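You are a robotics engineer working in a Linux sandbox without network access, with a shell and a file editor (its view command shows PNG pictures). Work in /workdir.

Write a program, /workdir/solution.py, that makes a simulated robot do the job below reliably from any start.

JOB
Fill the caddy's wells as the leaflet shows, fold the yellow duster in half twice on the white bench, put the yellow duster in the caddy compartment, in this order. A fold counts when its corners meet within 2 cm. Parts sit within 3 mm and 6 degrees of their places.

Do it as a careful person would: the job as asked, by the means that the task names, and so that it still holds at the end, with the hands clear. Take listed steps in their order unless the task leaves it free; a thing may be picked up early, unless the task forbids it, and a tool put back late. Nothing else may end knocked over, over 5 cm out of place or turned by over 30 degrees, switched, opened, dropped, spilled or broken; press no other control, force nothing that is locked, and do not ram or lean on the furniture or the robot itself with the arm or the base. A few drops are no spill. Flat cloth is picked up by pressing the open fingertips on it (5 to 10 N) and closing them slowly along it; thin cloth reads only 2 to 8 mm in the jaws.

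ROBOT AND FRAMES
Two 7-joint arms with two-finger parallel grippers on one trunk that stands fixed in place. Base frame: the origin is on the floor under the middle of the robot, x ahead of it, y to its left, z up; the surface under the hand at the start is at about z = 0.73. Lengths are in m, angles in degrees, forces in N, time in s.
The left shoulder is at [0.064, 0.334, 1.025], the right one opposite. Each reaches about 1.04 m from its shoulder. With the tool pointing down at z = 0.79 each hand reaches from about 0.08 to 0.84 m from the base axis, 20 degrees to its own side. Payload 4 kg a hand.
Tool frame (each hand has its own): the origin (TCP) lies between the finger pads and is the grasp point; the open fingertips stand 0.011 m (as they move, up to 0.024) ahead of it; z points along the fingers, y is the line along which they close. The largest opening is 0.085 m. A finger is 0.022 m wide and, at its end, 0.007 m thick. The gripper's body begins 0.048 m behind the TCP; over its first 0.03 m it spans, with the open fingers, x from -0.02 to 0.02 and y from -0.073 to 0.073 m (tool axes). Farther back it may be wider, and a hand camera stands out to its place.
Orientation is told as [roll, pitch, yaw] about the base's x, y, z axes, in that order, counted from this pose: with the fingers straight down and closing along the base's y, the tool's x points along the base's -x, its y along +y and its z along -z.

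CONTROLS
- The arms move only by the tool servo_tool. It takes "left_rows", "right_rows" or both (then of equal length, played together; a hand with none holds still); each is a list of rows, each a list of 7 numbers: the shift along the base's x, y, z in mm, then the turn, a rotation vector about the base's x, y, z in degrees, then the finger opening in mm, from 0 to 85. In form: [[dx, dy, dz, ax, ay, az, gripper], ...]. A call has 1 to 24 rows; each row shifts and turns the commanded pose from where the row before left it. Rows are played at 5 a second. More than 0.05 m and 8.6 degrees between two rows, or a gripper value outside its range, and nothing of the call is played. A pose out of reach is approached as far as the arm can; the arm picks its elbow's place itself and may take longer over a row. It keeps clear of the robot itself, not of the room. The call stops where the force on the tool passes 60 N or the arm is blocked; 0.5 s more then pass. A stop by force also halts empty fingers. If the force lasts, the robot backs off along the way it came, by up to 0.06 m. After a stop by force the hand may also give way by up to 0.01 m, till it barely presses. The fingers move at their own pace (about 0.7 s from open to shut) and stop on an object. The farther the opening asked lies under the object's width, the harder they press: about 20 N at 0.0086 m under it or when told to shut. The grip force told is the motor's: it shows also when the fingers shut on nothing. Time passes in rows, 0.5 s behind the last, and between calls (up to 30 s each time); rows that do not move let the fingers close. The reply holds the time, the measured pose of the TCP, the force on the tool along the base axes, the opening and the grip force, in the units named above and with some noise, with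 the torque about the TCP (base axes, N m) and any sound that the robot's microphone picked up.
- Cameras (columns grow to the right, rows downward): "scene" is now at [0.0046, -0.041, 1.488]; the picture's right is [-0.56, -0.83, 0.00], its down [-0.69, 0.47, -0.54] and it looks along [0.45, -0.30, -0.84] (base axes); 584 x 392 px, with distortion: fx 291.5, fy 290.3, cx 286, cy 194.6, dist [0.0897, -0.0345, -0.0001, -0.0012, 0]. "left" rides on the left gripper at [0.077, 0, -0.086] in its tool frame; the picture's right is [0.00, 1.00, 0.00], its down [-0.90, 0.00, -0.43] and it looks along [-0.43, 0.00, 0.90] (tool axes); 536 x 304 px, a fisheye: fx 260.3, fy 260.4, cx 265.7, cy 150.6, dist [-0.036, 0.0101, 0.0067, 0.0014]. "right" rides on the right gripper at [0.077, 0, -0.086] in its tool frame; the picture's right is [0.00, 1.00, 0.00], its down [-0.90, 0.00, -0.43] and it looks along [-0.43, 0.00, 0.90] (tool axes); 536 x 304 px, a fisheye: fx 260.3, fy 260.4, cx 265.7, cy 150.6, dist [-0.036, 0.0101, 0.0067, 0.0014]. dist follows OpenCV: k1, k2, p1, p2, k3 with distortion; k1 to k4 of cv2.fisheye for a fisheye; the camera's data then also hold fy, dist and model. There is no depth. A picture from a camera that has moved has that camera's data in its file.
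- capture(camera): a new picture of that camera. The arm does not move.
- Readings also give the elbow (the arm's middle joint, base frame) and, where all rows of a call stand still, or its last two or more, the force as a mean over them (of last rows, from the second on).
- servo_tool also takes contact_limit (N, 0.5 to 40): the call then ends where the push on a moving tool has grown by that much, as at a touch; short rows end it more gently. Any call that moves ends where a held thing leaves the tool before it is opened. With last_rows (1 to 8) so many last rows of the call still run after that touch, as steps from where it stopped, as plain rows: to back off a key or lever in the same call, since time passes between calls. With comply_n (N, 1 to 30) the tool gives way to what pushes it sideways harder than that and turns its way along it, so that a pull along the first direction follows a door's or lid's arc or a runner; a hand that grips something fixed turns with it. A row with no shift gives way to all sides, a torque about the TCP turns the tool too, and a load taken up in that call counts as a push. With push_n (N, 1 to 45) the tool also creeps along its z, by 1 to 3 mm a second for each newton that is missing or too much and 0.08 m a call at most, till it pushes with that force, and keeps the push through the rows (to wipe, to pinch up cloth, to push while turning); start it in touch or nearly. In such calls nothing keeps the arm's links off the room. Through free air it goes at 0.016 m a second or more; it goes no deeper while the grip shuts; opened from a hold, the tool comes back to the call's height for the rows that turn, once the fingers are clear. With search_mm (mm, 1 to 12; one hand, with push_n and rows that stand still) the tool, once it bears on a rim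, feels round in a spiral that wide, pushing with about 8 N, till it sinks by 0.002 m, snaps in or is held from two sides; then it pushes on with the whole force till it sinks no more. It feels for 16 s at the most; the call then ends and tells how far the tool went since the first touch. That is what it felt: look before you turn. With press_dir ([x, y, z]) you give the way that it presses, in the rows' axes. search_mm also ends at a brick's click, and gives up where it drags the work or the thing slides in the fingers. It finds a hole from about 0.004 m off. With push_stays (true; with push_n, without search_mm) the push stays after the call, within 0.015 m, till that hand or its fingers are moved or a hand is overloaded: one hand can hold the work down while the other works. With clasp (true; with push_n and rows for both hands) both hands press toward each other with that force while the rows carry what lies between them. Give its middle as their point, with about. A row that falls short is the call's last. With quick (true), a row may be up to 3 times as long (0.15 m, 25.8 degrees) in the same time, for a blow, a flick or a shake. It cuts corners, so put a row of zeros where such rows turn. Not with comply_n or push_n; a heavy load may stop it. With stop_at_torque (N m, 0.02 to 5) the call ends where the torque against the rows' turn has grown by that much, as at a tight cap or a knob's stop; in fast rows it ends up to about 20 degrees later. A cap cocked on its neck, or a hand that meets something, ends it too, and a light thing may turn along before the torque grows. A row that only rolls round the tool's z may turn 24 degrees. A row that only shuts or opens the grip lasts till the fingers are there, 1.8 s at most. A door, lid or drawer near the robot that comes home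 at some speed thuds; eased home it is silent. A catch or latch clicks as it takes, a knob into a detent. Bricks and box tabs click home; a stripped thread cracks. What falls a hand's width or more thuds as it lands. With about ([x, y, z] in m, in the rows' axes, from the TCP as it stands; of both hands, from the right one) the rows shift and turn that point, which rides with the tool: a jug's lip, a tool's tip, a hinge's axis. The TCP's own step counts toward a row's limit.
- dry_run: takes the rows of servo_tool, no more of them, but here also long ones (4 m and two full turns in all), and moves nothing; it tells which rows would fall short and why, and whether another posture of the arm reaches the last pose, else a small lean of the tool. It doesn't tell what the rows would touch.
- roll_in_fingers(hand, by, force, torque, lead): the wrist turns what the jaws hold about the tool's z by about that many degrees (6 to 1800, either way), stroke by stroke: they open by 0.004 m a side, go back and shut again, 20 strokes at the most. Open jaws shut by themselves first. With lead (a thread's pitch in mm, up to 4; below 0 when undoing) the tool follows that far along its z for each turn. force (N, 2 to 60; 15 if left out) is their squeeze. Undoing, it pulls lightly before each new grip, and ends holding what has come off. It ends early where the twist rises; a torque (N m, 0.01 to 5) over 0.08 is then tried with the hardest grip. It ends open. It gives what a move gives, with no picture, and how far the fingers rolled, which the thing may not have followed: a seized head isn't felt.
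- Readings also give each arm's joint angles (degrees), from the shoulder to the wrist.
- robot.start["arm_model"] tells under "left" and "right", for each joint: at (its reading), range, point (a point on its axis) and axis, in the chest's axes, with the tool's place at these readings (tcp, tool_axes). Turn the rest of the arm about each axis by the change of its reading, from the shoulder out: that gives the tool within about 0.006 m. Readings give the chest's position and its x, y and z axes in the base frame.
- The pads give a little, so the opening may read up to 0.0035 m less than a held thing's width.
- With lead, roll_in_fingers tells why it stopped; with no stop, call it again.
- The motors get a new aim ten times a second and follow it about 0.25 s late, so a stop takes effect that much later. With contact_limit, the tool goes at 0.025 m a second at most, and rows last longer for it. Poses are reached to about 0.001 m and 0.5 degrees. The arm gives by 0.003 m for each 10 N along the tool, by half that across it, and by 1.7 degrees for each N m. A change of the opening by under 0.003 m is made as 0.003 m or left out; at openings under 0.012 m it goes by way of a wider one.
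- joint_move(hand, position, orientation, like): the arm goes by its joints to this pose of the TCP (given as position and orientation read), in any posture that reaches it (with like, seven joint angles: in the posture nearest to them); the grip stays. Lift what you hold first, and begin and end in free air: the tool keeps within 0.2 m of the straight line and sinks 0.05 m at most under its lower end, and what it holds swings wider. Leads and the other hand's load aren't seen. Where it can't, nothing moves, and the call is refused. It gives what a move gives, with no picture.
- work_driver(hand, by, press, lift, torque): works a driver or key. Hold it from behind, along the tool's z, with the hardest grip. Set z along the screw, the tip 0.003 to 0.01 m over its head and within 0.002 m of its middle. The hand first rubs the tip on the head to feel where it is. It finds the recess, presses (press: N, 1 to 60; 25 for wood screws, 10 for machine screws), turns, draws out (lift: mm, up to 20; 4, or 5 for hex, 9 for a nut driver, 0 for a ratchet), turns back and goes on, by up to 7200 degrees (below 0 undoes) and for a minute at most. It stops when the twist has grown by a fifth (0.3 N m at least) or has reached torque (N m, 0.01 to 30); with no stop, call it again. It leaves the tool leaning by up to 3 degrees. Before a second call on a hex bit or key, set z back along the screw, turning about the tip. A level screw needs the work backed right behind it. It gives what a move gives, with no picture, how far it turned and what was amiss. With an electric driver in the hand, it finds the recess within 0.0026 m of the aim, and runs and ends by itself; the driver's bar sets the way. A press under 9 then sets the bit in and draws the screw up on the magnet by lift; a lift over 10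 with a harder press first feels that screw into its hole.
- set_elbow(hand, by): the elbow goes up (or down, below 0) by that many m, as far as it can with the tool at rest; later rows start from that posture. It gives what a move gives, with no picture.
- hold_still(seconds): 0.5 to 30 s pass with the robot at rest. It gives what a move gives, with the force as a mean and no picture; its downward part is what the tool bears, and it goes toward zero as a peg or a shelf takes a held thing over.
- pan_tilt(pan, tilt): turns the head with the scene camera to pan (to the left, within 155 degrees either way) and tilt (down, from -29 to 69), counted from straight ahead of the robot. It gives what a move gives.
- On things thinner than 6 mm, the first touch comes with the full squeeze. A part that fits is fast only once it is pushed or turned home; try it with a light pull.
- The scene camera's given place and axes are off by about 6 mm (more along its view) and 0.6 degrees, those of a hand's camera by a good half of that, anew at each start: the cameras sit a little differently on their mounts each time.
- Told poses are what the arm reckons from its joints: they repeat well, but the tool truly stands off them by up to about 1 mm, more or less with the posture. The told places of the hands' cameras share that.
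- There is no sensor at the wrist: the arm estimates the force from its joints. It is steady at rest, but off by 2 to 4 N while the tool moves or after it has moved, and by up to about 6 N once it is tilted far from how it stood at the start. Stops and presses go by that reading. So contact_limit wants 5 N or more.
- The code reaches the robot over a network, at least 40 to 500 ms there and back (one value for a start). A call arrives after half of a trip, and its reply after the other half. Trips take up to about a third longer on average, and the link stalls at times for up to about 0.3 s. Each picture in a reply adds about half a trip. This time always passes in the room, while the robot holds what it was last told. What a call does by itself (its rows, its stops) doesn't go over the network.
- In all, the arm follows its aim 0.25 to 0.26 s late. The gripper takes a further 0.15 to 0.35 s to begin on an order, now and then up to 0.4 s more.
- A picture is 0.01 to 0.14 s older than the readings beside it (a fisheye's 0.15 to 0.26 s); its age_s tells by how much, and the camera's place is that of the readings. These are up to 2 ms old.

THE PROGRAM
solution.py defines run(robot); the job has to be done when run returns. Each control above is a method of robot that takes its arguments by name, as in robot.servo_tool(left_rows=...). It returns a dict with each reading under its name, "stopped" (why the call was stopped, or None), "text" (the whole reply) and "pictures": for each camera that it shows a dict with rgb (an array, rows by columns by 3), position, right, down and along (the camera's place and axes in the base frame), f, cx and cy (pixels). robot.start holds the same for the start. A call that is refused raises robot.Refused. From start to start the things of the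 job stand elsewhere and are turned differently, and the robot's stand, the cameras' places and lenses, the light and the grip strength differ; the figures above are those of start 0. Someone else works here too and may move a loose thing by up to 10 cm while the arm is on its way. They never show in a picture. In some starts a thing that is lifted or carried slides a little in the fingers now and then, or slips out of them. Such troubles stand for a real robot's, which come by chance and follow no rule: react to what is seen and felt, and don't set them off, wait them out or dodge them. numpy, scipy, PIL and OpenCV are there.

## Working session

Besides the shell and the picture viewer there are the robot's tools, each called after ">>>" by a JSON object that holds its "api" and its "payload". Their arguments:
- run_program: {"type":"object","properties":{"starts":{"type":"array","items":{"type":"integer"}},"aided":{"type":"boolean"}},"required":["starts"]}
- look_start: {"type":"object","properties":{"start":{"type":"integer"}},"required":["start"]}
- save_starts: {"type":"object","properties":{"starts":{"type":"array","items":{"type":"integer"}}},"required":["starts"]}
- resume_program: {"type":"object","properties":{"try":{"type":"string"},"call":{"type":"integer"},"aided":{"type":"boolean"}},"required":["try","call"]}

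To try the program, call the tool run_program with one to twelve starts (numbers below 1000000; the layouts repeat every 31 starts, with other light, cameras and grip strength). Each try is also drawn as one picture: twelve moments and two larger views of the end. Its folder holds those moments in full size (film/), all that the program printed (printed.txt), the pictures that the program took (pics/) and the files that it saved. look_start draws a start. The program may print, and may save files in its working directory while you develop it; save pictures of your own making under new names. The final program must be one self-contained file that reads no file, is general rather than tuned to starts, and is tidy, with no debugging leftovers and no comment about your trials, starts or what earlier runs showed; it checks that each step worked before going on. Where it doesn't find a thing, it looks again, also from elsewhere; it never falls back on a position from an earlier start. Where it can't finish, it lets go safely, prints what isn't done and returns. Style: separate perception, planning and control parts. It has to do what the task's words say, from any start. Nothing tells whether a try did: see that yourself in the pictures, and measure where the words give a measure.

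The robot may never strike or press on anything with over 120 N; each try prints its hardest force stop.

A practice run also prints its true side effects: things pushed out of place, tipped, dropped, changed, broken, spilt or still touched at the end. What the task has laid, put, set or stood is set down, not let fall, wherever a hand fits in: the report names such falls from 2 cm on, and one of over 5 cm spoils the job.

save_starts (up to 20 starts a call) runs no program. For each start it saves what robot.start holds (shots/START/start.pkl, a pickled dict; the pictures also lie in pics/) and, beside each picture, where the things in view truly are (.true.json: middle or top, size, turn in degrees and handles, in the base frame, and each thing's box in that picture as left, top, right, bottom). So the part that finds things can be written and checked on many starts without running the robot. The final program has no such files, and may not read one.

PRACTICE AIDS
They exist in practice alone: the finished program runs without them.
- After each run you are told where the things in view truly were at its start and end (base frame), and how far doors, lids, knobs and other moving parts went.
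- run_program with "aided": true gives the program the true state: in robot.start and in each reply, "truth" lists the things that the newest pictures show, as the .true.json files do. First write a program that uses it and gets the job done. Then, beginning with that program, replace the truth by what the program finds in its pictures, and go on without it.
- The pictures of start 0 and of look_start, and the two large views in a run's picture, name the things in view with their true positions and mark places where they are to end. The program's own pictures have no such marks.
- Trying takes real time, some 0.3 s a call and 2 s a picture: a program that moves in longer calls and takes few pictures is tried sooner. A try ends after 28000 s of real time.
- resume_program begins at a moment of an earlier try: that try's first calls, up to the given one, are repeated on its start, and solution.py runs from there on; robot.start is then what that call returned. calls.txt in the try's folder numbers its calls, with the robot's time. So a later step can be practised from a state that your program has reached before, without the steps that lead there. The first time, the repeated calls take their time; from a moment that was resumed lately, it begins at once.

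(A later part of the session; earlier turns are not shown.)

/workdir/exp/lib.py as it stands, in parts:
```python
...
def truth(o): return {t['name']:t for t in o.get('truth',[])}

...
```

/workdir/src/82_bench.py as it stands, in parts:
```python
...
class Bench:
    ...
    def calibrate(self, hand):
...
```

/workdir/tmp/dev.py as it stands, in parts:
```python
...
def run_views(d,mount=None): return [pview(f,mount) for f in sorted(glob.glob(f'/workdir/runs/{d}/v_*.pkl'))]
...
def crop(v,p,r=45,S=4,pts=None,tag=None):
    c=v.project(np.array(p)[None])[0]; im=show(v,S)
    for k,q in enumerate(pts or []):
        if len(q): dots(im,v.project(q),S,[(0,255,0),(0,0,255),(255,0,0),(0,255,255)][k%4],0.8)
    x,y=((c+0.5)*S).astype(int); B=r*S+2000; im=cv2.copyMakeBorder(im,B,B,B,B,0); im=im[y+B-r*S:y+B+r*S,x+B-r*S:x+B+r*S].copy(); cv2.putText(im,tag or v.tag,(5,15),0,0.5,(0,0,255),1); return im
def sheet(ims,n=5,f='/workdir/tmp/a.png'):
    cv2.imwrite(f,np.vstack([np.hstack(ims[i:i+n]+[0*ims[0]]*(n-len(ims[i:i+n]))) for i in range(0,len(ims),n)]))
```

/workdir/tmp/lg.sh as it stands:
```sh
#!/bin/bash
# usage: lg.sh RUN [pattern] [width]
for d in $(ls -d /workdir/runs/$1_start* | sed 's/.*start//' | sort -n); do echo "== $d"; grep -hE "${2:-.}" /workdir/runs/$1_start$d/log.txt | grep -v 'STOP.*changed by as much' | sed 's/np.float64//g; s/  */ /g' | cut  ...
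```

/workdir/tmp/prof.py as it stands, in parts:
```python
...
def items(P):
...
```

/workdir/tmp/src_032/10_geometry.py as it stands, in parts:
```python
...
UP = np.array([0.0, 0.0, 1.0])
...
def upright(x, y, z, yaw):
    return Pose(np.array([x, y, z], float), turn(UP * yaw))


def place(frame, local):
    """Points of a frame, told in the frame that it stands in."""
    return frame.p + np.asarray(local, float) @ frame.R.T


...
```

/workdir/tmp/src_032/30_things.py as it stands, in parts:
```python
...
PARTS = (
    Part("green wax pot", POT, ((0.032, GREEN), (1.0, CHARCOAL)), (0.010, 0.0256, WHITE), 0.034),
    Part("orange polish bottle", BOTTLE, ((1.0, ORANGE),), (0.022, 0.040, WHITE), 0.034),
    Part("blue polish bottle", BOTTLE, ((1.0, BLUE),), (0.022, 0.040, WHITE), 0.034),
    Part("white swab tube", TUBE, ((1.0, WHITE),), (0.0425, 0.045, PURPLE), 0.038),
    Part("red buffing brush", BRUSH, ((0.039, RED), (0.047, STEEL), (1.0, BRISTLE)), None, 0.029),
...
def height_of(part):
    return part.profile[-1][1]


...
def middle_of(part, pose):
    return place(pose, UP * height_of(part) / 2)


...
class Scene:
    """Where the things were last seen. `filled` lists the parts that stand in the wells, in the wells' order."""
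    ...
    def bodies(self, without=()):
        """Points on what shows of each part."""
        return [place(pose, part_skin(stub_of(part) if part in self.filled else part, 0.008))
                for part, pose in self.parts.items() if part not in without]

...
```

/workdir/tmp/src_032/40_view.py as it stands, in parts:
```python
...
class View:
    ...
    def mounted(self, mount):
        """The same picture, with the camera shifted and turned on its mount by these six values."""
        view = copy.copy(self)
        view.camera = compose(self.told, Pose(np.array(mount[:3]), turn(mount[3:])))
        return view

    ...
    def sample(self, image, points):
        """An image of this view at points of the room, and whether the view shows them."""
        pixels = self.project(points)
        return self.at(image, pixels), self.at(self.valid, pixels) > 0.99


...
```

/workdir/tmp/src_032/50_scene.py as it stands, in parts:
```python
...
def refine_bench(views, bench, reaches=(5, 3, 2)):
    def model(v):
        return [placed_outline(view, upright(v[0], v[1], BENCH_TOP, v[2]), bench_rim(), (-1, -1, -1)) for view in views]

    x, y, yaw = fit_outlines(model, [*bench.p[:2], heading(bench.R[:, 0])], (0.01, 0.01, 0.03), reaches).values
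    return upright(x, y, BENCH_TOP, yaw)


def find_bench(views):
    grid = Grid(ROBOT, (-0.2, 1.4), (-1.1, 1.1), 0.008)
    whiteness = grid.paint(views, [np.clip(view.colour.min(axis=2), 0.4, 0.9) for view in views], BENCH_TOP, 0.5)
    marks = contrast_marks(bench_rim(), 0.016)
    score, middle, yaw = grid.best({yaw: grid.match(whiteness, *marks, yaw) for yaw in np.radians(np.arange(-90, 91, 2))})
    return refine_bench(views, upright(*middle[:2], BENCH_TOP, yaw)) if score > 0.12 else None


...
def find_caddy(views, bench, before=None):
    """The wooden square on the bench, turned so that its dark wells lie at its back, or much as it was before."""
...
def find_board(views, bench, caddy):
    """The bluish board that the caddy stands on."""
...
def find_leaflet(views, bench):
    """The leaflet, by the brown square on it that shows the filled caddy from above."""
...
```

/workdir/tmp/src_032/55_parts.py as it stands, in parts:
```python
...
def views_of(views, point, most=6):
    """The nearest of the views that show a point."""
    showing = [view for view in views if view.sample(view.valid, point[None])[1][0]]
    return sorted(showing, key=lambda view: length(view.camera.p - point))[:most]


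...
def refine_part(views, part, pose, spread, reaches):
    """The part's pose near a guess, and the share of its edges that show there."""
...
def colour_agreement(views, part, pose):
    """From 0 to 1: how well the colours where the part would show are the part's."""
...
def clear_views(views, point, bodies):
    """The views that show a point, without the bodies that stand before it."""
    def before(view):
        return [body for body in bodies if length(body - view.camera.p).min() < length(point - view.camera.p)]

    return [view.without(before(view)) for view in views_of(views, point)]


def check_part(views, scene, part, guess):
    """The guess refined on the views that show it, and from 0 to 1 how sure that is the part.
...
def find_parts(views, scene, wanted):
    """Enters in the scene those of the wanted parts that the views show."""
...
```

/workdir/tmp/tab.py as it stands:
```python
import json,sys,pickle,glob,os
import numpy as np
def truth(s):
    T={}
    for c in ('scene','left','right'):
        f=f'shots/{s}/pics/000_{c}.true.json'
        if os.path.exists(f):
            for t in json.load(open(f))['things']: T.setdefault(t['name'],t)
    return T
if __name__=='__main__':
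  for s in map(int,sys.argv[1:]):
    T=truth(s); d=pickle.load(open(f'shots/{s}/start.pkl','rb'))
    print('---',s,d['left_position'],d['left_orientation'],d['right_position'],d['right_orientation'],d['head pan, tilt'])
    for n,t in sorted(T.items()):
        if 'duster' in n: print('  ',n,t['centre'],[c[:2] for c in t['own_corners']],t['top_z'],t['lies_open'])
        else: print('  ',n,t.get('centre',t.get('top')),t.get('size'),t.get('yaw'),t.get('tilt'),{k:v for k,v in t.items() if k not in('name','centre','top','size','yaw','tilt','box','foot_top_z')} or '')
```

```bash
cd /workdir; cat src/87_fold.py
```

```text
# --------------------------------------------------------------------------------------
# Control: folding and stowing the duster
# --------------------------------------------------------------------------------------

GIVE = 0.0003
ONE_LAYER = 0.0012


class Folder:
    """Folds the duster and stows it. `touch` tells, by hand, where the pinched cloth is in the tool frame."""

    def __init__(self, bench):
        self.bench, self.rig, self.scene = bench, bench.rig, bench.scene
        self.ahead, self.left = self.scene.bench.R.T[:2]
        self.sheet, self.touch = None, {}

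    def middle(self):
        return frame_of(self.sheet.corners)

    def find(self, stage, near):
        """Finds the duster's corners from over a point; the more often it has to look elsewhere, the fewer will do."""
        self.bench.use("right")
        views, aside = [], [0 * UP, 0 * UP, -self.left, self.ahead, -self.ahead, self.left]
        for way, enough in zip(aside, (4, 3, 2, 2, 2, 1)):
            views.append(self.bench.look_over(near + 0.08 * way, BENCH_TOP, (-0.035, 0.0, 0.1 + 0.6 * stage.width)))
            self.sheet = find_duster(views, self.scene, stage)
            log('FIND', len(views), self.sheet and (self.sheet.shown * 1, MM(self.sheet.corners), (size_errors(self.sheet, stage) * 1000).round()))
            if self.sheet is not None:
                if self.sheet.shown.sum() >= enough:
                    return
                near = (self.sheet.corners.sum(axis=0) + self.sheet.corners[~self.sheet.shown].sum(axis=0)) / (8 - self.sheet.shown.sum())
        raise Setback("the duster was not found")

    def glance(self, stage, hands):
        """Looks from where these hands are whether the duster has been moved, and if so finds it anew."""
        sheet = find_duster([self.rig.look(hand) for hand in hands], self.scene, stage)
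        log('GLANCE', sheet and (sheet.shown * 1, MM(sheet.corners), lies_as_before(self.scene, sheet, self.sheet)))
        if sheet is not None and sheet.shown.all():
            self.sheet = sheet
        elif sheet is None or not lies_as_before(self.scene, sheet, self.sheet):
            self.find(stage, frame_of((sheet or self.sheet).corners).p)

    def hover(self, pinches, lift):
        for hand, pinch in pinches.items():
            pose = pinch_pose(pinch, lift=lift)
            self.bench.travel(hand, leaned_into_reach(hand, pose.p, pose.R), pinch.width)

    def is_over(self, pinches):
        return all(length(level(self.rig.aim[hand].p - pinch_pose(pinch).p)) < 0.02
                   and length(turn_vector(self.rig.aim[hand].R @ pinch_pose(pinch).R.T)) < 0.3 for hand, pinch in pinches.items())

    def set_on(self, pinches, force):
        """Sets the open fingertips on the cloth with this force, and tells how high each hand is then aimed."""
        rig = self.rig
        rig.move({hand: pinch_pose(pinch, lift=0.03) for hand, pinch in pinches.items()})
        rig.move({hand: pinch_pose(pinch, lift=0.004) for hand, pinch in pinches.items()}, 0.012)
        rig.settle(*pinches)
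        rig.move({hand: pinch_pose(pinch, lift=0.003) for hand, pinch in pinches.items()})
        rig.press(list(pinches), force, rows=6)
        lifts = {hand: rig.pose[hand].p[2] - pinch_pose(pinch).p[2] - GIVE * force for hand, pinch in pinches.items()}
        log('PRESS', [(round(lifts[hand] * 1000, 1), round(tilt_of(pinch)), rig.force(hand)[2]) for hand, pinch in pinches.items()])
        rig.aim.update({hand: pinch_pose(pinch, lift=lifts[hand]) for hand, pinch in pinches.items()})
        return lifts

    def pinch(self, pinches, force):
        """Closes the fingers slowly along the cloth, easing off for the last of it, and tells the poses of what they hold."""
        rig, last = self.rig, 0.012
        lifts = self.set_on(pinches, force)
        width = max(pinch.width for pinch in pinches.values())
        openings = np.linspace(width, last, round((width - last) / 0.007) + 1)
        for wider, opening in zip(openings, openings[1:]):
            poses = {hand: pinch_pose(pinch, opening, lifts[hand]) for hand, pinch in pinches.items()}
            rig.play({hand: [(pose, wider), (pose, opening)] for hand, pose in poses.items()})
        log('GATHERED', [rig.force(hand) for hand in pinches])
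        eased = {hand: moved(poses[hand], UP * (GIVE * force + 0.001)) for hand in pinches}
        if rig.play({hand: [(pose, last), (pose, 0.0), (pose, 0.0)] for hand, pose in eased.items()}):
            rig.play({hand: [(pose, 0.0)] * 2 for hand, pose in eased.items()})
        for _ in range(5):
            before = [rig.width(hand) for hand in pinches]
            rig.wait(1.0)
            if np.allclose(before, [rig.width(hand) for hand in pinches], atol=0.0003):
                break
        log('FIRM', [rig.width(hand) * 1000 for hand in pinches])
        self.touch = {hand: local_to(rig.aim[hand], pinch.anchor) for hand, pinch in pinches.items()}
        return self.held()

    def held(self):
        return {hand: Pose(place(self.rig.aim[hand], touch), self.rig.aim[hand].R) for hand, touch in self.touch.items()}

    def holds(self):
        return all(self.rig.width(hand) > ONE_LAYER for hand in self.touch)

    def carry(self, stations, step=0.012, floor=LOWEST_FINGER):
        stopped = self.rig.follow(carrying(self.touch, stations, step, floor))
        if stopped or not self.holds():
            raise Setback(f"the duster was not carried through: {stopped or 'it left the fingers'}")

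    def release(self, hand, opening, away):
        """Opens the fingers a little and slides them out of the cloth."""
        rig = self.rig
        del self.touch[hand]
        rise = max(lowest(rig.aim[hand], 0.003) - lowest(rig.aim[hand], opening), 0.0)
        rig.play({hand: [(moved(rig.aim[hand], UP * rise), opening)] * 3})
        rig.shift([hand], away, 0.008)
        rig.move({hand: leaned_into_reach(hand, rig.aim[hand].p + UP * 0.06, rig.aim[hand].R)}, 0.02)

    def unpinch(self, pinches):
        """Spreads out again what the fingers have gathered."""
        rig, self.touch = self.rig, {}
        rig.move({hand: pinch_pose(pinch, 0.0, -0.002) for hand, pinch in pinches.items()})
        rig.play({hand: [(pinch_pose(pinch, opening, -0.002), opening) for opening in np.linspace(0.008, pinch.width + 0.012, 12)]
                  for hand, pinch in pinches.items()})
        rig.shift(list(pinches), UP * 0.04)

    def slide(self, stage, pinch, frames):
        """Slides the duster through frames under two fingertips, unless it turns out to have been moved meanwhile."""
        rig, hand = self.rig, "right"
        self.bench.use(hand)
        self.hover({hand: pinch}, 0.12)
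        self.glance(stage, [hand])
        if length(self.middle().p - frames[0].p) > 0.01 or not self.is_over({hand: pinch}):
            return False
        self.set_on({hand: pinch}, 6)
        stopped = rig.follow({hand: in_rows(sliding(rig.aim[hand], frames), 0.008)})
        rig.shift([hand], UP * 0.03, 0.01)
        if stopped:
            raise Setback(f"the duster could not be slid along: {stopped}")
        self.find(stage, frames[-1].p)
        rel('twisted' if len(frames) > 5 else 'dragged')
        return True

    def draw(self, stage, by):
        frames = [moved(self.middle(), share * by) for share in (0.0, 0.5, 1.0)]
        pinch = drag_pinch(low_terrain(self.scene), "right", frames, 0.0 if stage is QUARTERED else 0.07)
        if pinch is None:
            raise Setback("the duster is out of reach")
        self.slide(stage, pinch, frames)

    def draw_into_place(self):
        """Slides the flat duster to where both hands can take it well."""
        scene = self.scene
        for attempt in range(5):
            frame = self.middle()
            spot = folding_spot(scene, frame)
            if spot is None:
                raise Setback("there is no room to fold the duster")
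            terrain = low_terrain(scene)
            log('SPOT', MM(frame.p), MM(spot.p), spot_cost(scene, terrain, frame), spot_cost(scene, terrain, spot))
            if spot_cost(scene, terrain, frame) < spot_cost(scene, terrain, spot) + 2 + 2 * attempt:
                return
            self.draw(FLAT, spot.p - frame.p)

    def take_ridge(self):
        """Pinches the middle line of the flat duster at both ends, and tells the poses of what the fingers hold."""
        rig, scene = self.rig, self.scene
        for attempt in range(6):
            self.draw_into_place()
            before = self.middle()
            pinches = ridge_pinches(low_terrain(scene), before)
            if pinches is None:
                continue
            self.hover(dict(reversed(pinches.items())), 0.11)
            self.glance(FLAT, HANDS)
            rel('flat')
            pinches = ridge_pinches(low_terrain(scene), self.middle())
            if pinches is None or not self.is_over(pinches):
                continue
            held = self.pinch(pinches, 6)
            sides = np.array([flanks(rig.look(hand), pinch.anchor, unit(level(self.middle().p - pinch.anchor))) for hand, pinch in pinches.items()])
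            log('FLANKS', sides.ravel() * 1000)
            rel('pinched', pinches)
            if self.holds() and not np.any(abs(np.diff(sides)) > 0.009 + 0.001 * attempt):
                return held
            self.unpinch(pinches)
        raise Setback("the duster's middle could not be pinched up")

    def fold_once(self):
        rig, scene = self.rig, self.scene
        self.bench.use("left")
        self.find(FLAT, place(scene.bench, [-0.09, -0.15, 0.0]))
        self.take_ridge()
        self.carry({hand: [pose, moved(pose, UP * 0.02)] for hand, pose in self.held().items()}, 0.004)
        for n, stations in enumerate(ridge_ways(scene, self.held())):
            if rig.would_reach(carrying(self.touch, stations)):
                break
        else:
            raise Setback("there is no way to lay the duster down")
        log('WAY', n)
        self.carry(stations)
        self.release("left", 0.022, self.ahead * 0.02 + UP * 0.004)
        self.bench.park("left")
        rel('fold1')
        way = swing_way(scene, self.held()["right"])
        self.carry({"right": way}, 0.008)
        self.release("right", 0.022, self.left * 0.015 + UP * 0.004)
        self.find(HALVED, way[-1].p - 0.11 * self.ahead - 0.046 * self.left)
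        rel('swung')
        self.check_size(HALVED)

    def check_size(self, stage):
        log('SIZE', (size_errors(self.sheet, stage) * 1000).round())
        if abs(size_errors(self.sheet, stage)).max() > 0.035:
            raise Setback("the duster's corners don't meet")

    def draw_to_edge(self, stage):
        """Sees to it that the duster's near side stands out over the bench's edge, and tells the grips that fit it."""
        for attempt in range(6):
            frame = near_side(self.sheet, stage)
            by, grips = way_to_edge(self.scene, frame.p, stage), edge_grips(self.scene, frame)
            log('TO EDGE', by @ self.scene.bench.R * 1000)
            if abs(by @ self.ahead) < 0.004 + 0.001 * attempt and grips:
                return grips
            self.draw(stage, by)
        raise Setback("the duster could not be brought to the bench's edge")

    def turn_round(self, hand):
        """Turns the folded duster round, so that its open ends come to the bench's edge."""
        terrain = low_terrain(self.scene)
        for _ in range(5):
            frame = self.middle()
            by = way_to_edge(self.scene, frame.p - QUARTERED.depth / 2 * self.ahead + ASIDE * self.left, QUARTERED)
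            plan = half_turn(terrain, hand, frame, frame.p + by) or half_turn(terrain, hand, frame, frame.p)
            if plan is None:
                self.draw(QUARTERED, (place(self.scene.bench, [-0.22, -0.2, 0.0]) - frame.p) / 2)
            elif self.slide(QUARTERED, *plan):
                return
        raise Setback("the folded duster could not be turned round")

    def take_by_faces(self, hand, stage, plan):
        """Takes the duster by its near side, and tells the grip and the way on from it.

        plan pairs the grips that fit with their ways on, the best first.
        """
        rig, touch = self.rig, {hand: FACES_TOUCH}
        for _ in range(4):
            for grip, way in plan(self.draw_to_edge(stage)):
                down = way_in(grip)
                self.bench.travel(hand, leaned_into_reach(hand, down[0].p + UP * 0.06, down[0].R, FACES_TOUCH), FACES_WIDTH)
                rig.rearrange(hand)
                if rig.would_reach(carrying(touch, {hand: down + way}, floor=0.0)):
                    break
            else:
                raise Setback("there is no way to take the duster at the bench's edge")
            before = self.middle().p
            self.glance(stage, [hand])
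            if length(self.middle().p - before) > 0.008 or length(rig.aim[hand].p - down[0].p) > 0.1:
                continue
            log('FACES', MM(grip.point), grip[2:], grip.forward @ self.scene.bench.R)
            stopped = rig.follow(carrying(touch, {hand: down[:3]}, 0.03, 0.0))
            rig.settle(hand)
            log('LOW', stopped, np.round(rig.reply['right_joint angles']), rig.force(hand))
            rel('low')
            stopped = stopped or rig.follow(carrying(touch, {hand: down[2:]}, 0.01, 0.0))
            if not stopped:
                for opening in (0.03, 0.014, 0.0, 0.0):
                    rig.grip([hand], opening, 1)
                rel('clamped')
                log('CLAMP', rig.width(hand) * 1000, rig.force(hand))
                if rig.width(hand) > ONE_LAYER:
                    self.touch = touch
                    return grip, way
            rig.grip([hand], FACES_WIDTH)
            rig.follow(carrying(touch, {hand: [Pose(place(rig.aim[hand], FACES_TOUCH), rig.aim[hand].R)] + down[2::-1]}, 0.02, 0.0))
            self.find(stage, before)
        raise Setback("the duster could not be taken at the bench's edge")

    def fold_again(self):
        hand, terrain = "right", low_terrain(self.scene)

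        def plan(grips):
            far_end = self.sheet.corners[1:3].mean(axis=0)
            return ((grip, way) for grip in grips if (way := folding_way(terrain, hand, grip, far_end)))

        grip, way = self.take_by_faces(hand, HALVED, plan)
        self.carry({hand: way[:2]}, 0.008, 0.0)
        self.carry({hand: way[1:5]}, floor=0.0)
        self.carry({hand: way[4:]}, 0.008, BENCH_TOP + 0.0055)
        rel('laid2'); log('JOINTS', np.round(self.rig.reply['right_joint angles']), self.rig.reply['right_elbow'], MM(way[-1].p))
        self.release(hand, 0.012, grip.forward * 0.04 + UP * SWEEP_RISE)
        self.find(QUARTERED, way[-1].p - 0.045 * grip.forward)
        rel('fold2')
        self.check_size(QUARTERED)

    def stow(self):
        rig, scene, hand = self.rig, self.scene, "right"

        def plan(grips):
            costs = [(onward[0] + 12 * rank, rank) for rank, grip in enumerate(grips)
                     if (onward := next(stowing_ways(scene, hand, grip, way_up(grip)[-1]), None))]
            return [(grips[rank], way_up(grips[rank])) for _, rank in sorted(costs)]

        self.turn_round(hand)
        grip, up = self.take_by_faces(hand, QUARTERED, plan)
        self.carry({hand: up}, floor=0.0)
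        log('LIFTED', rig.width(hand) * 1000)
        rel('hang3')
        for _ in range(3):
            way, away = self.way_into_caddy(hand, grip)
            self.carry({hand: way[:6]}, 0.02, 0.0)
            astray = self.bench.follow_caddy(rig.look(hand))
            log('CADDY', astray * 1000)
            if astray < 0.006:
                break
        else:
            raise Setback("the caddy does not stay in its place")
        self.carry({hand: way[5:]}, 0.008, CADDY_FLOOR + 0.003)
        rel('laid'); log('JOINTS', np.round(self.rig.reply['right_joint angles']), self.rig.reply['right_elbow'])
        self.release(hand, 0.016, away)
        self.find(STOWED, place(scene.caddy, rectangle(*COMPARTMENT).mean(axis=0)))
        rel('end')
        if not within(scene.caddy, COMPARTMENT, self.sheet.corners, 0.012).all():
            raise Setback("the duster does not lie inside the compartment")
        self.check_size(STOWED)

    def way_into_caddy(self, hand, grip):
        """The gentlest way into the compartment that the arm can follow, and the shift that frees the fingers after it."""
        for _ in range(2):
            for cost, way, forward in stowing_ways(self.scene, hand, grip, self.held()[hand]):
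                away = -forward * 0.03 + UP * 0.015
                if self.rig.would_reach(carrying(self.touch, {hand: way + [moved(way[-1], away), moved(way[-1], away + UP * 0.06)]}, floor=0.0)):
                    log('STOW', round(cost), forward @ self.scene.bench.R, np.degrees(np.arcsin(-way[-1].R[2, 2])))
                    return way, away
            self.bench.unwind(hand)
        raise Setback("there is no way to lay the duster in the compartment")

    def let_go(self):
        """Lays down on the bench what the hands still hold, and opens them."""
        held = self.held()
        if not held:
            return
        middle = np.mean([pose.p for pose in held.values()], axis=0)
        x, y, _ = local_to(self.scene.bench, middle)
        spot = place(self.scene.bench, [np.clip(x, -0.2, -0.1), np.clip(y, -0.23, -0.13), 0.01])
        over = level(spot, max(middle[2], BENCH_TOP + 0.02 + 1.5 * min(length(level(spot - middle)), 0.12)))
        stations = {hand: [moved(pose, point - middle) for point in (middle, level(middle, over[2]), over, spot)] for hand, pose in held.items()}
        self.rig.follow(carrying(self.touch, stations), contact_limit=15)
        for hand in held:
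            self.release(hand, 0.03, UP * 0.02)
```

```bash
cd /workdir; tmp/lg.sh 034 'SETBACK|EXC|SEATED.* (0\.[0-4]|-?[3-9]\.[0-9] )|SIZE|FOLD WAY|STOW|CADDY|UNWIND|REFUSED|SHORT|STOP' 170 | cut -c1-170 | head -150
```

```text
== 51
 335.6 SEATED white swab tube 0.87 0.2 0.75
 622.6 SIZE [ 5. 6. 5. 11.]
 651.9 FOLD WAY (18, -1, 0) 0.08 59
 698.0 SIZE [10. 3. -4. 16.]
 770.5 SETBACK the folded duster could not be turned round
 770.5 EXC Traceback (most recent call last): | File "solution.py", line 2484, in worked | step(*arguments) | ~~~~^^^^^^^^^^^^ | File "solution.py", line 2425, in stow | 
== 78
 112.4 SEATED orange polish bottle 0.66 0.0 0.85
 401.7 SIZE [-13. 2. -13. -6.]
 401.7 FOLD WAY (18, -1, 0) 0.08 75
 440.3 SIZE [ 0. -1. 1. 10.]
 492.7 STOW 45 [0.0626 0.998 0. ] 52.00000000000001
 501.1 CADDY 0.6553498241522348
 520.3 SIZE [ -4. -12. 12. -7.]
 523.0 SEATED orange polish bottle 0.73 1.0 0.48
 523.0 SEATED white swab tube 0.81 0.9 0.32
 523.0 SEATED red buffing brush 0.78 0.4 0.42
== 81
 78.5 SEATED green wax pot 0.67 0.4 0.59
 108.5 SEATED orange polish bottle 0.85 1.5 0.45
 173.9 SEATED white swab tube 0.87 0.4 0.52
 205.3 SEATED red buffing brush 0.67 1.1 0.46
 337.5 SIZE [ 0. 3. -2. 4.]
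 361.8 FOLD WAY (18, -1, 0) 0.08 75
 399.2 SIZE [ 3. -0. -9. 7.]
 450.5 UNWIND (-224 -107) [ -18. 59. -69. 73. -126. -81. 94.]
 453.7 REFUSED it found no way there; nothing moved
 457.8 UNWIND (-225 -107) [ 7. 38. -8. 69. -175. -74. 126.]
 460.7 REFUSED it found no way there; nothing moved
 462.8 SETBACK there is no way to lay the duster in the compartment
 462.8 EXC Traceback (most recent call last): | File "solution.py", line 2484, in worked | step(*arguments) | ~~~~^^^^^^^^^^^^ | File "solution.py", line 2431, in stow | 
 478.4 UNWIND (-200 -130) [ -3. 52. -29. 69. -155. -64. 114.]
== 96
 73.5 SEATED green wax pot 0.54 0.6 0.42
 104.3 SEATED orange polish bottle 0.76 0.1 0.7
 133.6 SEATED blue polish bottle 0.68 0.0 0.95
 186.5 SEATED red buffing brush 0.44 -0.1 0.59
 186.5 SETBACK it does not sit in its well
 198.2 SEATED red buffing brush 0.57 0.1 0.6
 337.4 SIZE [-1. -3. 0. -1.]
 360.6 FOLD WAY (18, -1, 0) 0.08 83
 398.4 SIZE [ 3. -3. -9. 7.]
 468.4 STOW 45 [0.0002 1. 0. ] 52.00000000000001
 476.7 CADDY 0.8411390219919852
 496.2 SIZE [-11. -2. 7. 3.]
 498.8 SEATED green wax pot 0.62 0.2 0.77
 498.8 SEATED orange polish bottle 0.62 -0.1 0.48
 498.8 SEATED blue polish bottle 0.76 0.1 0.82
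 498.8 SEATED white swab tube 0.76 -0.0 0.4
 498.8 SEATED red buffing brush 0.79 0.6 0.4
== 120
 99.2 SEATED green wax pot 0.65 0.3 0.59
 133.0 SEATED orange polish bottle 0.88 0.3 0.63
 207.5 SETBACK it is not where it was seen
 224.6 SETBACK it is not where it was seen
 241.3 SETBACK it is not where it was seen
 259.5 SETBACK it is not where it was seen
 276.5 SETBACK it is not where it was seen
 293.3 SETBACK it is not where it was seen
 310.8 SETBACK it is not where it was seen
 327.7 SETBACK it is not where it was seen
 344.4 SETBACK it is not where it was seen
 361.5 SETBACK it is not where it was seen
 378.5 SETBACK it is not where it was seen
 395.8 SETBACK it is not where it was seen
 405.8 SETBACK the red buffing brush would not go into its well
 405.8 EXC Traceback (most recent call last): | File "solution.py", line 2484, in worked | step(*arguments) | ~~~~^^^^^^^^^^^^ | File "solution.py", line 1924, in fill_al
== 130
 94.5 SETBACK not found: green wax pot
 94.5 EXC Traceback (most recent call last): | File "solution.py", line 2484, in worked | step(*arguments) | ~~~~^^^^^^^^^^^^ | File "solution.py", line 1923, in fill_all
== 133
 99.8 SEATED green wax pot 0.54 -0.0 0.34
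 232.0 SEATED red buffing brush 0.49 0.6 0.59
 399.8 SIZE [-2. 2. -2. 5.]
 399.8 FOLD WAY (18, -1, 22) 0.0 47
 443.3 SIZE [-1. -1. -7. 6.]
 502.1 STOW 45 [0.0003 1. 0. ] 52.0
 511.5 CADDY 0.6601727219481632
 532.2 SIZE [-11. -27. 9. -4.]
 535.6 SEATED orange polish bottle 0.45 -0.8 0.38
== 156
 113.5 SETBACK not found: orange polish bottle
 113.5 EXC Traceback (most recent call last): | File "solution.py", line 2484, in worked | step(*arguments) | ~~~~^^^^^^^^^^^^ | File "solution.py", line 1923, in fill_al
== 181
 98.6 SEATED green wax pot 0.6 0.1 0.54
 278.6 STOP 212 servo_tool stopped in row 8 (left hand): it sank and bears again, or is held from two sides; the commanded pose is now th
 316.6 SEATED red buffing brush 0.61 0.0 0.62
 453.3 SIZE [-1. 3. 3. 2.]
 477.2 FOLD WAY (18, -1, 0) 0.08 75
 519.0 SIZE [ 2. -0. -8. 8.]
 569.6 STOW 45 [0.002 1. 0. ] 52.00000000000001
 578.0 CADDY 1.3984462386116916
 597.8 SIZE [ -3. -37. 4. 6.]
 597.8 SETBACK the duster's corners don't meet
 597.8 EXC Traceback (most recent call last): | File "solution.py", line 2484, in worked | step(*arguments) | ~~~~^^^^^^^^^^^^ | File "solution.py", line 2446, in stow | 
== 227
 203.1 SEATED white swab tube 0.43 -3.6 0.48
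 203.1 SETBACK it does not sit in its well
 219.1 SEATED white swab tube 0.43 -3.6 0.54
 332.9 SEATED red buffing brush 0.67 0.4 0.52
 466.1 SIZE [-0. 3. -4. 0.]
 466.1 FOLD WAY (18, -1, 0) 0.0 91
 510.2 SIZE [ 3. -1. -6. 5.]
 571.9 STOW 53 [-0.0412 0.9992 0. ] 60.00000000000001
 581.9 CADDY 1.0958244349559394
 599.6 UNWIND (-107 70) [ 9. 88. -109. 38. -107. -102. 174.]
 620.4 SIZE [ 1. -1. 7. 2.]
 623.9 SEATED green wax pot 0.65 0.7 0.29
== 284
 114.9 SEATED orange polish bottle 0.69 0.4 0.58
 345.4 SIZE [ 0. -3. -2. 1.]
 345.4 FOLD WAY (18, -1, 0) 0.0 91
 387.7 SIZE [ 1. -1. -7. 6.]
 443.3 STOW 42 [0.9928 0.1202 0. ] 52.00000000000001
 449.9 CADDY 0.5624213901327725
 470.5 SIZE [-7. 7. 5. -4.]
 473.6 SEATED blue polish bottle 0.8 0.2 0.91
== 313
 102.2 SEATED green wax pot 0.64 0.8 0.42
 172.4 SEATED blue polish bottle 0.85 0.4 0.95
 396.1 SIZE [-1. -3. 1. -0.]
 424.6 FOLD WAY (18, -1, 0) 0.0 95
 468.8 SIZE [ 3. -1. -0. 8.]
 557.4 STOW 45 [0.002 1. 0. ] 52.00000000000001
 567.0 CADDY 0.8889880471630545
 588.2 SIZE [-22. -5. 5. 4.]
 591.6 SEATED green wax pot 0.58 0.0 0.82
 591.6 SEATED white swab tube 0.65 0.8 0.39
 591.6 SEATED red buffing brush 0.82 0.9 0.45
```

```bash
cd /workdir; cat tmp/dev.py; cat tmp/cw.py; cat tmp/cv.py; cat tmp/prog.py; ls tmp | head -80
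```

```text
import sys,glob,json,pickle,os
sys.path.insert(0,'/workdir/tmp')
from mont import mont
import tab
for _f in sorted(glob.glob('/workdir/src/*.py')): exec(compile(open(_f).read(),_f,'exec'))
np.set_printoptions(precision=4,suppress=True,linewidth=200)
CAM_IN_TOOL=Pose(np.array([0.077,0,-0.086]),np.array([[0,1,0],[-0.9028,0,-0.43],[-0.43,0,0.9028]]).T)
def loadv(png,opening=0.085,mount=(0,)*6):
    p=json.load(open(png[:-4]+'.json')); p['rgb']=cv2.imread(png)[...,::-1].copy()
    v=View(p)
    if 'scene' in png: return v
    return View(p,compose(v.told,inverse(CAM_IN_TOOL)),opening,mount)
def show(v,S=2,mask=False):
    im=np.clip(v.colour[...,::-1]*220,0,255).astype(np.uint8)
    if mask: im[...,2]=np.where(v.valid>0,im[...,2],160)
    return cv2.resize(im,None,fx=S,fy=S,interpolation=cv2.INTER_CUBIC)
def dots(im,px,S=2,c=(0,255,0),r=1):
    for p in np.reshape(px,(-1,2)):
        if np.all(abs(p)<5000): cv2.circle(im,tuple(np.round(((p+0.5)*S-0.5)*16).astype(int)),int(r*16),c,-1,cv2.LINE_AA,4)
    return im
def start_views(s):
    d=pickle.load(open(f'/workdir/shots/{s}/start.pkl','rb')); V={'scene':View(d['pictures']['scene'])}
    for h in HANDS:
        V[h]=View(d['pictures'][h],Pose(np.array(d[h+'_position']),Rotation.from_euler('xyz',d[h+'_orientation'],degrees=True).as_matrix()@np.diag([-1.,1,-1])),0.085)
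    return V
def tframe(t,z=None):
    p=t.get('centre',t.get('top')); return upright(p[0],p[1],p[2] if z is None else z,np.radians(t['yaw']+90))
def pview(f,mount=None):
    d=pickle.load(open(f,'rb')); m=mount if mount is not None else d['mount']
    v=View(d['pic']) if d['tool'] is None else View(d['pic'],Pose(*d['tool']),d['opening'],m)
    v.tag=os.path.basename(f)[2:-4]; v.truth={t['name']:t for t in d['truth'] or []}; v.by=d['by']; v.time=d['time']; return v
def run_views(d,mount=None): return [pview(f,mount) for f in sorted(glob.glob(f'/workdir/runs/{d}/v_*.pkl'))]
def starts_of(n): return sorted(int(x.split('start')[1]) for x in glob.glob(f'/workdir/runs/{n}_start*'))
def crop(v,p,r=45,S=4,pts=None,tag=None):
    c=v.project(np.array(p)[None])[0]; im=show(v,S)
    for k,q in enumerate(pts or []):
        if len(q): dots(im,v.project(q),S,[(0,255,0),(0,0,255),(255,0,0),(0,255,255)][k%4],0.8)
    x,y=((c+0.5)*S).astype(int); B=r*S+2000; im=cv2.copyMakeBorder(im,B,B,B,B,0); im=im[y+B-r*S:y+B+r*S,x+B-r*S:x+B+r*S].copy(); cv2.putText(im,tag or v.tag,(5,15),0,0.5,(0,0,255),1); return im
def sheet(ims,n=5,f='/workdir/tmp/a.png'):
    cv2.imwrite(f,np.vstack([np.hstack(ims[i:i+n]+[0*ims[0]]*(n-len(ims[i:i+n]))) for i in range(0,len(ims),n)]))
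from plan import *
# usage: cw.py RUN n starts... : last n right-hand pictures, full
run=sys.argv[1]; a,b=(int(x) if x else None for x in sys.argv[2].split(':')); ims=[]; S=float(os.environ.get('S',.6)); C=int(os.environ.get('C',4))
for s in sys.argv[3:]:
    V=[v for v in run_views(f'{run}_start{s}') if os.environ.get('CAM','right') in v.tag][a:b]
    for v in V:
        im=show(v,2); t=v.truth.get('yellow duster')
        if t: dots(im,v.project(np.array(t['own_corners'])),2,(255,0,0),2)
        im=cv2.resize(im,None,fx=S/2,fy=S/2,interpolation=cv2.INTER_AREA); cv2.putText(im,s+' '+v.tag[:3]+' '+v.by[1]+' '+v.by[2],(3,12),0,0.45,(0,0,255),1); ims.append(im)
    ims+=[0*ims[0]]*(-len(ims)%C)
sheet(ims,C)
from plan import *
# usage: cv.py RUN start:caller:index ... : pictures by the calling function
run=sys.argv[1]; ims=[]; S=float(os.environ.get('S',.7)); C=int(os.environ.get('C',4))
for arg in sys.argv[2:]:
    s,fn,idx=arg.split(':'); V=[v for v in run_views(f'{run}_start{s}') if fn in v.by[1:3]]
    for v in [V[int(i)] for i in idx.split(',') if -len(V)<=int(i)<len(V)]:
        im=show(v,2); t=v.truth and v.truth.get('yellow duster')
        if t: dots(im,v.project(np.array(t['own_corners'])),2,(255,0,0),2)
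        im=cv2.resize(im,None,fx=S/2,fy=S/2,interpolation=cv2.INTER_AREA); cv2.putText(im,s+' '+v.tag[:3]+' '+v.by[1]+' '+v.by[2],(3,12),0,0.45,(0,0,255),1); ims.append(im)
ims+=[0*ims[0]]*(-len(ims)%C)
sheet(ims,C)
import sys,re,glob,numpy as np
# corners relative to the bottom layer's corner in the packet's axes (along toward crease 2, lateral toward crease 1)
run=sys.argv[1]; tags=sys.argv[2].split(',')
for d in sorted(glob.glob(f'runs/{run}_start*'),key=lambda d:int(d.split('start')[1])):
    L=open(d+'/log.txt').read().replace('np.float64',''); o=[]; f=np.array([-1.,0]); var=re.search(r'VAR (.*)',L)
    for l in L.split('\n'):
        m=re.search(r'STOW \d+ \[\s*(\S+)\s+(\S+)',l)
        if m: sf=np.array([float(m[1]),float(m[2])])
        m=re.search(r'REL (\w+) (.*) max (\d+)',l)
        if not m: continue
        if m[1]=='twisted': f=np.array([1.,0])
        if m[1] in('over','laid','end'): f=sf
        if m[1] not in tags or int(m[3])>150: continue
        c=np.array([[int(x) for x in g.split()] for g in re.findall(r'\((.*?)\)',m[2])]); c=(c-c[2])[[1,0,3]]
        a=c[:,:2]@f; s=c[:,:2]@[f[1],-f[0]]
        if m[1] in('hang3','over'): a=-c[:,2]
        o.append('%s %s a%s s%s'%(m[1][:4],m[3],','.join('%d'%round(x) for x in a),','.join('%d'%round(x) for x in s)))
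    print(d.split('start')[1],var and var[1],' | '.join(o))
a.png
b.png
ba.py
c.png
cad.py
cal23.py
cam.py
cl.py
cv.py
cv2_.py
cw.py
dev.py
fake.py
fing.py
held.pkl
held.py
ik.py
lay.py
lay2.py
leaf.py
lg.sh
m.png
m23.pkl
mont.py
plan.py
prof.py
prog.py
r2.sh
rel.sh
sc23.pkl
smoke.py
src_029
src_030
src_032
sub.py
t.py
t10.py
t11.py
t12.py
t2.py
t3.py
t4.py
t5.py
t6.py
t7.py
t8.py
t9.py
tab.py
wg.sh
```

```bash
cd /workdir; cat tmp/plan.py | head -60; cat > tmp/u1.py <<'E'
from plan import *
ims=[]
for run,name in (('034_start130','green wax pot'),('034_start156','orange polish bottle'),('034_start120','red buffing brush')):
    V=run_views(run); T={}
    for v in V:
        if name in v.truth and name not in T: T[name]=v.truth[name]
    t=T[name]; print(run,{k:t[k] for k in t if k not in('box',)})
    c=np.array(t['centre']); W=views_of(V[:24],c,6)
    ims+=[crop(v,c,40,3) for v in W]; ims+=[0*ims[0]]*(-len(ims)%6)
sheet(ims,6)
E
python3 tmp/u1.py
```

```text
from dev import *
import time
SC=pickle.load(open('tmp/sc23.pkl','rb'))
def truth_scene(s):
    T=tab.truth(s); B=tframe(T['white bench']); t=T.get('polishing kit leaflet'); L=moved(tframe(t,.73),-tframe(t).R[:,0]*.0945) if t else Pose(place(B,[.095,.03,0]),B.R)
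    sc=Scene(B,tframe(T['wooden caddy'],CADDY_TOP),L); t=T.get('polishing project board'); sc.board=tframe(t) if t else Pose(place(B,[-.095,.18,0]),B.R)
    for p in PARTS:
        t=T[p.name]; sc.parts[p]=Pose(*SC[s][4][p.name]) if t['tilt']>10 else upright(*t['centre'][:2],t['foot_top_z'][0],0)
    return sc
if __name__=='__main__':
  for s in (map(int,sys.argv[1:]) if sys.argv[1:] else range(31)):
    sc=truth_scene(s); rolls={h:0 for h in HANDS}; hc={h:0 for h in HANDS}; o=[]; t0=time.time()
    for k,p in enumerate(PARTS):
        for n in range(6):
            R=next_transfers(sc,p,rolls,hc)
            if not R: o.append('NONE'); break
            t=R[0]; hold=hold_of(t.pick,sc.parts[t.part]); o.append('%s%s%s %.1f t%d/%d'%(t.part.name[0],'C' if t.well is None else 'W',t.hand[0],t.cost,round(np.degrees(np.arcsin(t.pick.R[2,0]))),round(hold_tilt(hold))))
            hc={h:1.5*(h!=t.hand) for h in HANDS}; rolls[t.hand]=wrist_roll(t.hand,t.put); sc.parts[t.part]=compose(t.put,hold)
            if t.well is not None: break
        sc.filled.append(p); sc.parts[p]=sc.seat(k)
    print(s,' | '.join(o),round(time.time()-t0,1))
034_start130 {'name': 'green wax pot', 'centre': [0.518, 0.237, 0.761], 'size': [0.041, 0.041, 0.044], 'yaw': -45.0, 'tilt': 0, 'foot_top_z': [0.739, 0.782]}
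034_start156 {'name': 'orange polish bottle', 'centre': [0.411, -0.096, 0.777], 'size': [0.03, 0.03, 0.076], 'yaw': -179.0, 'tilt': 0, 'foot_top_z': [0.739, 0.815]}
034_start120 {'name': 'red buffing brush', 'centre': [0.546, -0.335, 0.767], 'size': [0.026, 0.026, 0.072], 'yaw': 66.0, 'tilt': 4, 'foot_top_z': [0.729, 0.804]}
```

View /workdir/tmp/a.png

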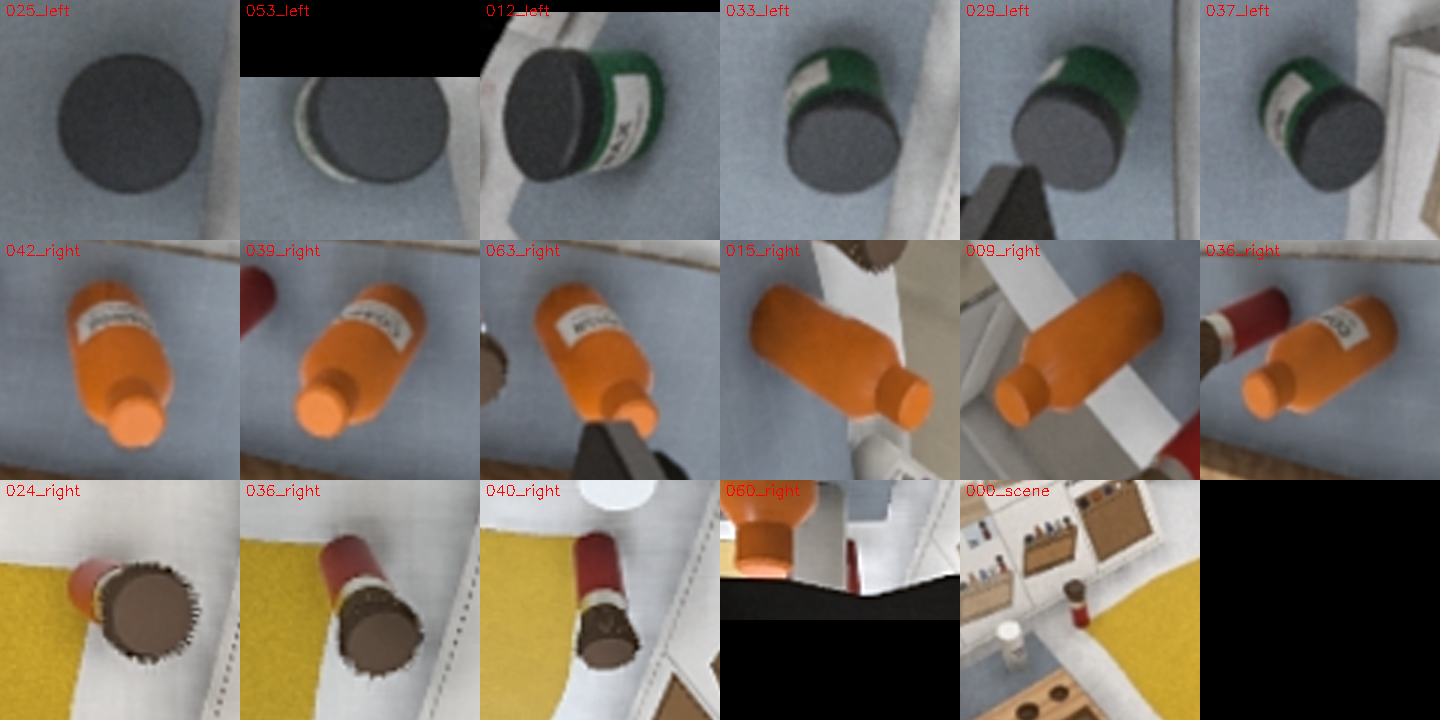

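```bash
cd /workdir; cat > tmp/u2.py <<'E'
from plan import *
def survey_of(run):
    V=run_views(run); S=[v for v in V if v.tool is not None and ('survey' in v.by or 'calibrate' in v.by)]
    first=[v for v in V if v.tag.startswith('000')]
    bench=find_bench(first); caddy=find_caddy(first,bench); leaflet=find_leaflet(first,bench)
    T={}
    for v in V[::-1]: T.update(v.truth)
    if caddy is None or leaflet is None:
        first+= [v for v in V if 'find_scene' in v.by[:3]]; bench=find_bench(first); caddy=find_caddy(first,bench); leaflet=find_leaflet(first,bench)
    sc=Scene(bench,caddy,leaflet)
    cal=[v for v in S if 'calibrate' in v.by[:3]][:4]; caddy,fit=calibrate(cal,caddy,range(5)); sc.caddy=caddy
    hand=cal[0].tag[4:]
    views=[v.mounted(fit.values[4:]) for v in cal]+[v for v in S if v not in cal and hand in v.tag and 'calibrate' not in v.by[:3]]
    return V,sc,views,T
if __name__=='__main__':
  for run,name in (('034_start130','green wax pot'),('034_start156','orange polish bottle')):
    V,sc,views,T=survey_of(run); print(run,len(views),[v.by[2] for v in views]); views=views[:10]
    sc.leaflet=find_leaflet(views,sc.bench); sc.bench=refine_bench(views,sc.bench); sc.board=find_board(views,sc.bench,sc.caddy)
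    print('board',sc.board.p,T['polishing project board']['centre'])
    _cp=check_part
    def cp(views,scene,part,guess):
        r=_cp(views,scene,part,guess); t=T[part.name]
        if part.name==name: print('  ',part.name[:5],np.round((middle_of(part,guess)-t['centre'])*1000),round(guess.R[2,2],2),'->',np.round((middle_of(part,r[0])-t['centre'])*1000),round(r[1],2))
        return r
    import dev; dev.check_part=cp
    find_parts(views,sc,PARTS); print({p.name:np.round((middle_of(p,q)-T[p.name]['centre'])*1000) for p,q in sc.parts.items()})
    dev.check_part=_cp
    part=[p for p in PARTS if p.name==name][0]; t=T[name]; g=upright(*t['centre'][:2],t['foot_top_z'][0],0)
    W=clear_views(views,place(g,UP*height_of(part)*.7),sc.bodies(without=[part]))
    print('truth',check_part(views,sc,part,g)[1],colour_agreement(W,part,g),[round(colour_agreement([v],part,g),2) for v in W],refine_part(W,part,g,(.002,.002,.004,.08,.08,1e-4),(3,2,2))[1])
    for v in W[:3]: print(v.tag,v.sample(v.colour,place(g,np.array([UP*height_of(part)])))[0])
E
python3 tmp/u2.py
```

```text
034_start130 17 ['survey', 'survey', 'survey', 'survey', 'survey', 'survey', 'survey', 'survey', 'survey', 'survey', 'search', 'search', 'search', 'search', 'search', 'search', 'search']
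board [0.4597 0.1105 0.739 ] [0.459, 0.11, 0.734]
   green [ 1.  2. -0.] 1.0 -> [ 1.  0. -0.] 0.39
   green [-331. -132.   -9.] 1.0 -> [-332. -131.   -9.] 0.05
   green [147. 183.  -9.] 1.0 -> [143. 185. -11.] 0.12
   green [ 1.  2. -1.] 0.0 -> [0. 0. 1.] 0.15
   green [ 1.  2. -1.] -0.0 -> [-0.  0.  2.] 0.14
   green [147. 191. -10.] 0.0 -> [143. 188.  -6.] 0.13
   green [147. 191. -10.] -0.0 -> [143. 187.  -5.] 0.08
   green [   5. -178.    8.] 1.0 -> [   5. -178.    6.] 0.03
   green [   5. -178.   16.] 1.0 -> [   5. -178.   14.] 0.04
   green [ 1.  2. -0.] 0.91 -> [ 2.  2. -1.] 0.3
   green [ 1.  2. -0.] 0.91 -> [-1.  2.  2.] 0.25
   green [ 1.  2. -0.] 0.91 -> [ 0. -0.  1.] 0.35
   green [ 1.  2. -0.] 0.91 -> [2. 0. 0.] 0.4
   green [ 1.  2. -0.] 0.91 -> [1. 0. 0.] 0.37
   green [ 1.  2. -0.] 0.91 -> [ 1. -0.  1.] 0.32
   green [ 1.  2. -0.] 0.91 -> [ 3. -0.  0.] 0.3
   green [ 1.  2. -0.] 0.91 -> [ 4.  3. -2.] 0.3
   green [ 1.  2. -0.] 0.64 -> [1. 0. 0.] 0.14
   green [ 1.  2. -0.] 0.64 -> [-1.  2.  3.] 0.15
   green [ 1.  2. -0.] 0.64 -> [1. 0. 1.] 0.13
   green [ 1.  2. -0.] 0.64 -> [ 1.  2. -0.] 0.12
   green [ 1.  2. -0.] 0.64 -> [0. 0. 1.] 0.13
   green [ 1.  2. -0.] 0.64 -> [-0.  4.  0.] 0.12
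   green [ 1.  2. -0.] 0.64 -> [4. 2. 0.] 0.14
   green [ 1.  2. -0.] 0.64 -> [ 1.  0. -1.] 0.13
{'blue polish bottle': array([ 0., -0., -0.]), 'red buffing brush': array([ 3.,  1., -1.]), 'white swab tube': array([-0., -1.,  0.])}
truth 0.39550096020946196 0.5915039942643113 [np.float64(0.86), np.float64(0.63), np.float64(0.55), np.float64(0.56), np.float64(0.53), np.float64(0.51)] 0.5106382978723404
025_left [[0.2262 0.2417 0.244 ]]
012_left [[0.2208 0.2253 0.2354]]
033_left [[0.3508 0.3654 0.3921]]
034_start156 20 ['survey', 'survey', 'survey', 'survey', 'survey', 'survey', 'survey', 'survey', 'survey', 'survey', 'survey', 'survey', 'survey', 'search', 'search', 'search', 'search', 'search', 'search', 'search']
board [ 0.3857 -0.1992  0.739 ] [0.385, -0.198, 0.734]
   orang [ 2. -2. -0.] 1.0 -> [ 1. -1. -0.] 0.8
   orang [-14. -74.  26.] 1.0 -> [-13. -73.  26.] 0.07
   orang [-38. -65.  -0.] 1.0 -> [-39. -63.   0.] 0.06
   orang [  5.   7. -23.] 0.0 -> [  4.   4. -18.] 0.15
   orang [  5.   7. -23.] -0.0 -> [  5.   6. -22.] 0.14
   orang [ 56.  60. -32.] 0.0 -> [ 52.  56. -31.] 0.1
   orang [ 56.  60. -32.] -0.0 -> [ 66.  64. -35.] 0.08
   orang [-155. -278.    8.] 1.0 -> [-151. -278.    4.] 0.03
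   orang [-155. -278.   16.] 1.0 -> [-155. -278.   10.] 0.02
{'green wax pot': array([-1., -2., -0.]), 'orange polish bottle': array([ 1., -1., -0.]), 'red buffing brush': array([ 1., -1., -1.])}
truth 0.799840488930415 0.6870499998977415 [np.float64(0.68), np.float64(0.69)] 0.9470198675496688
015_right [[0.9707 0.53   0.1864]]
009_right [[0.8708 0.4656 0.1605]]
```

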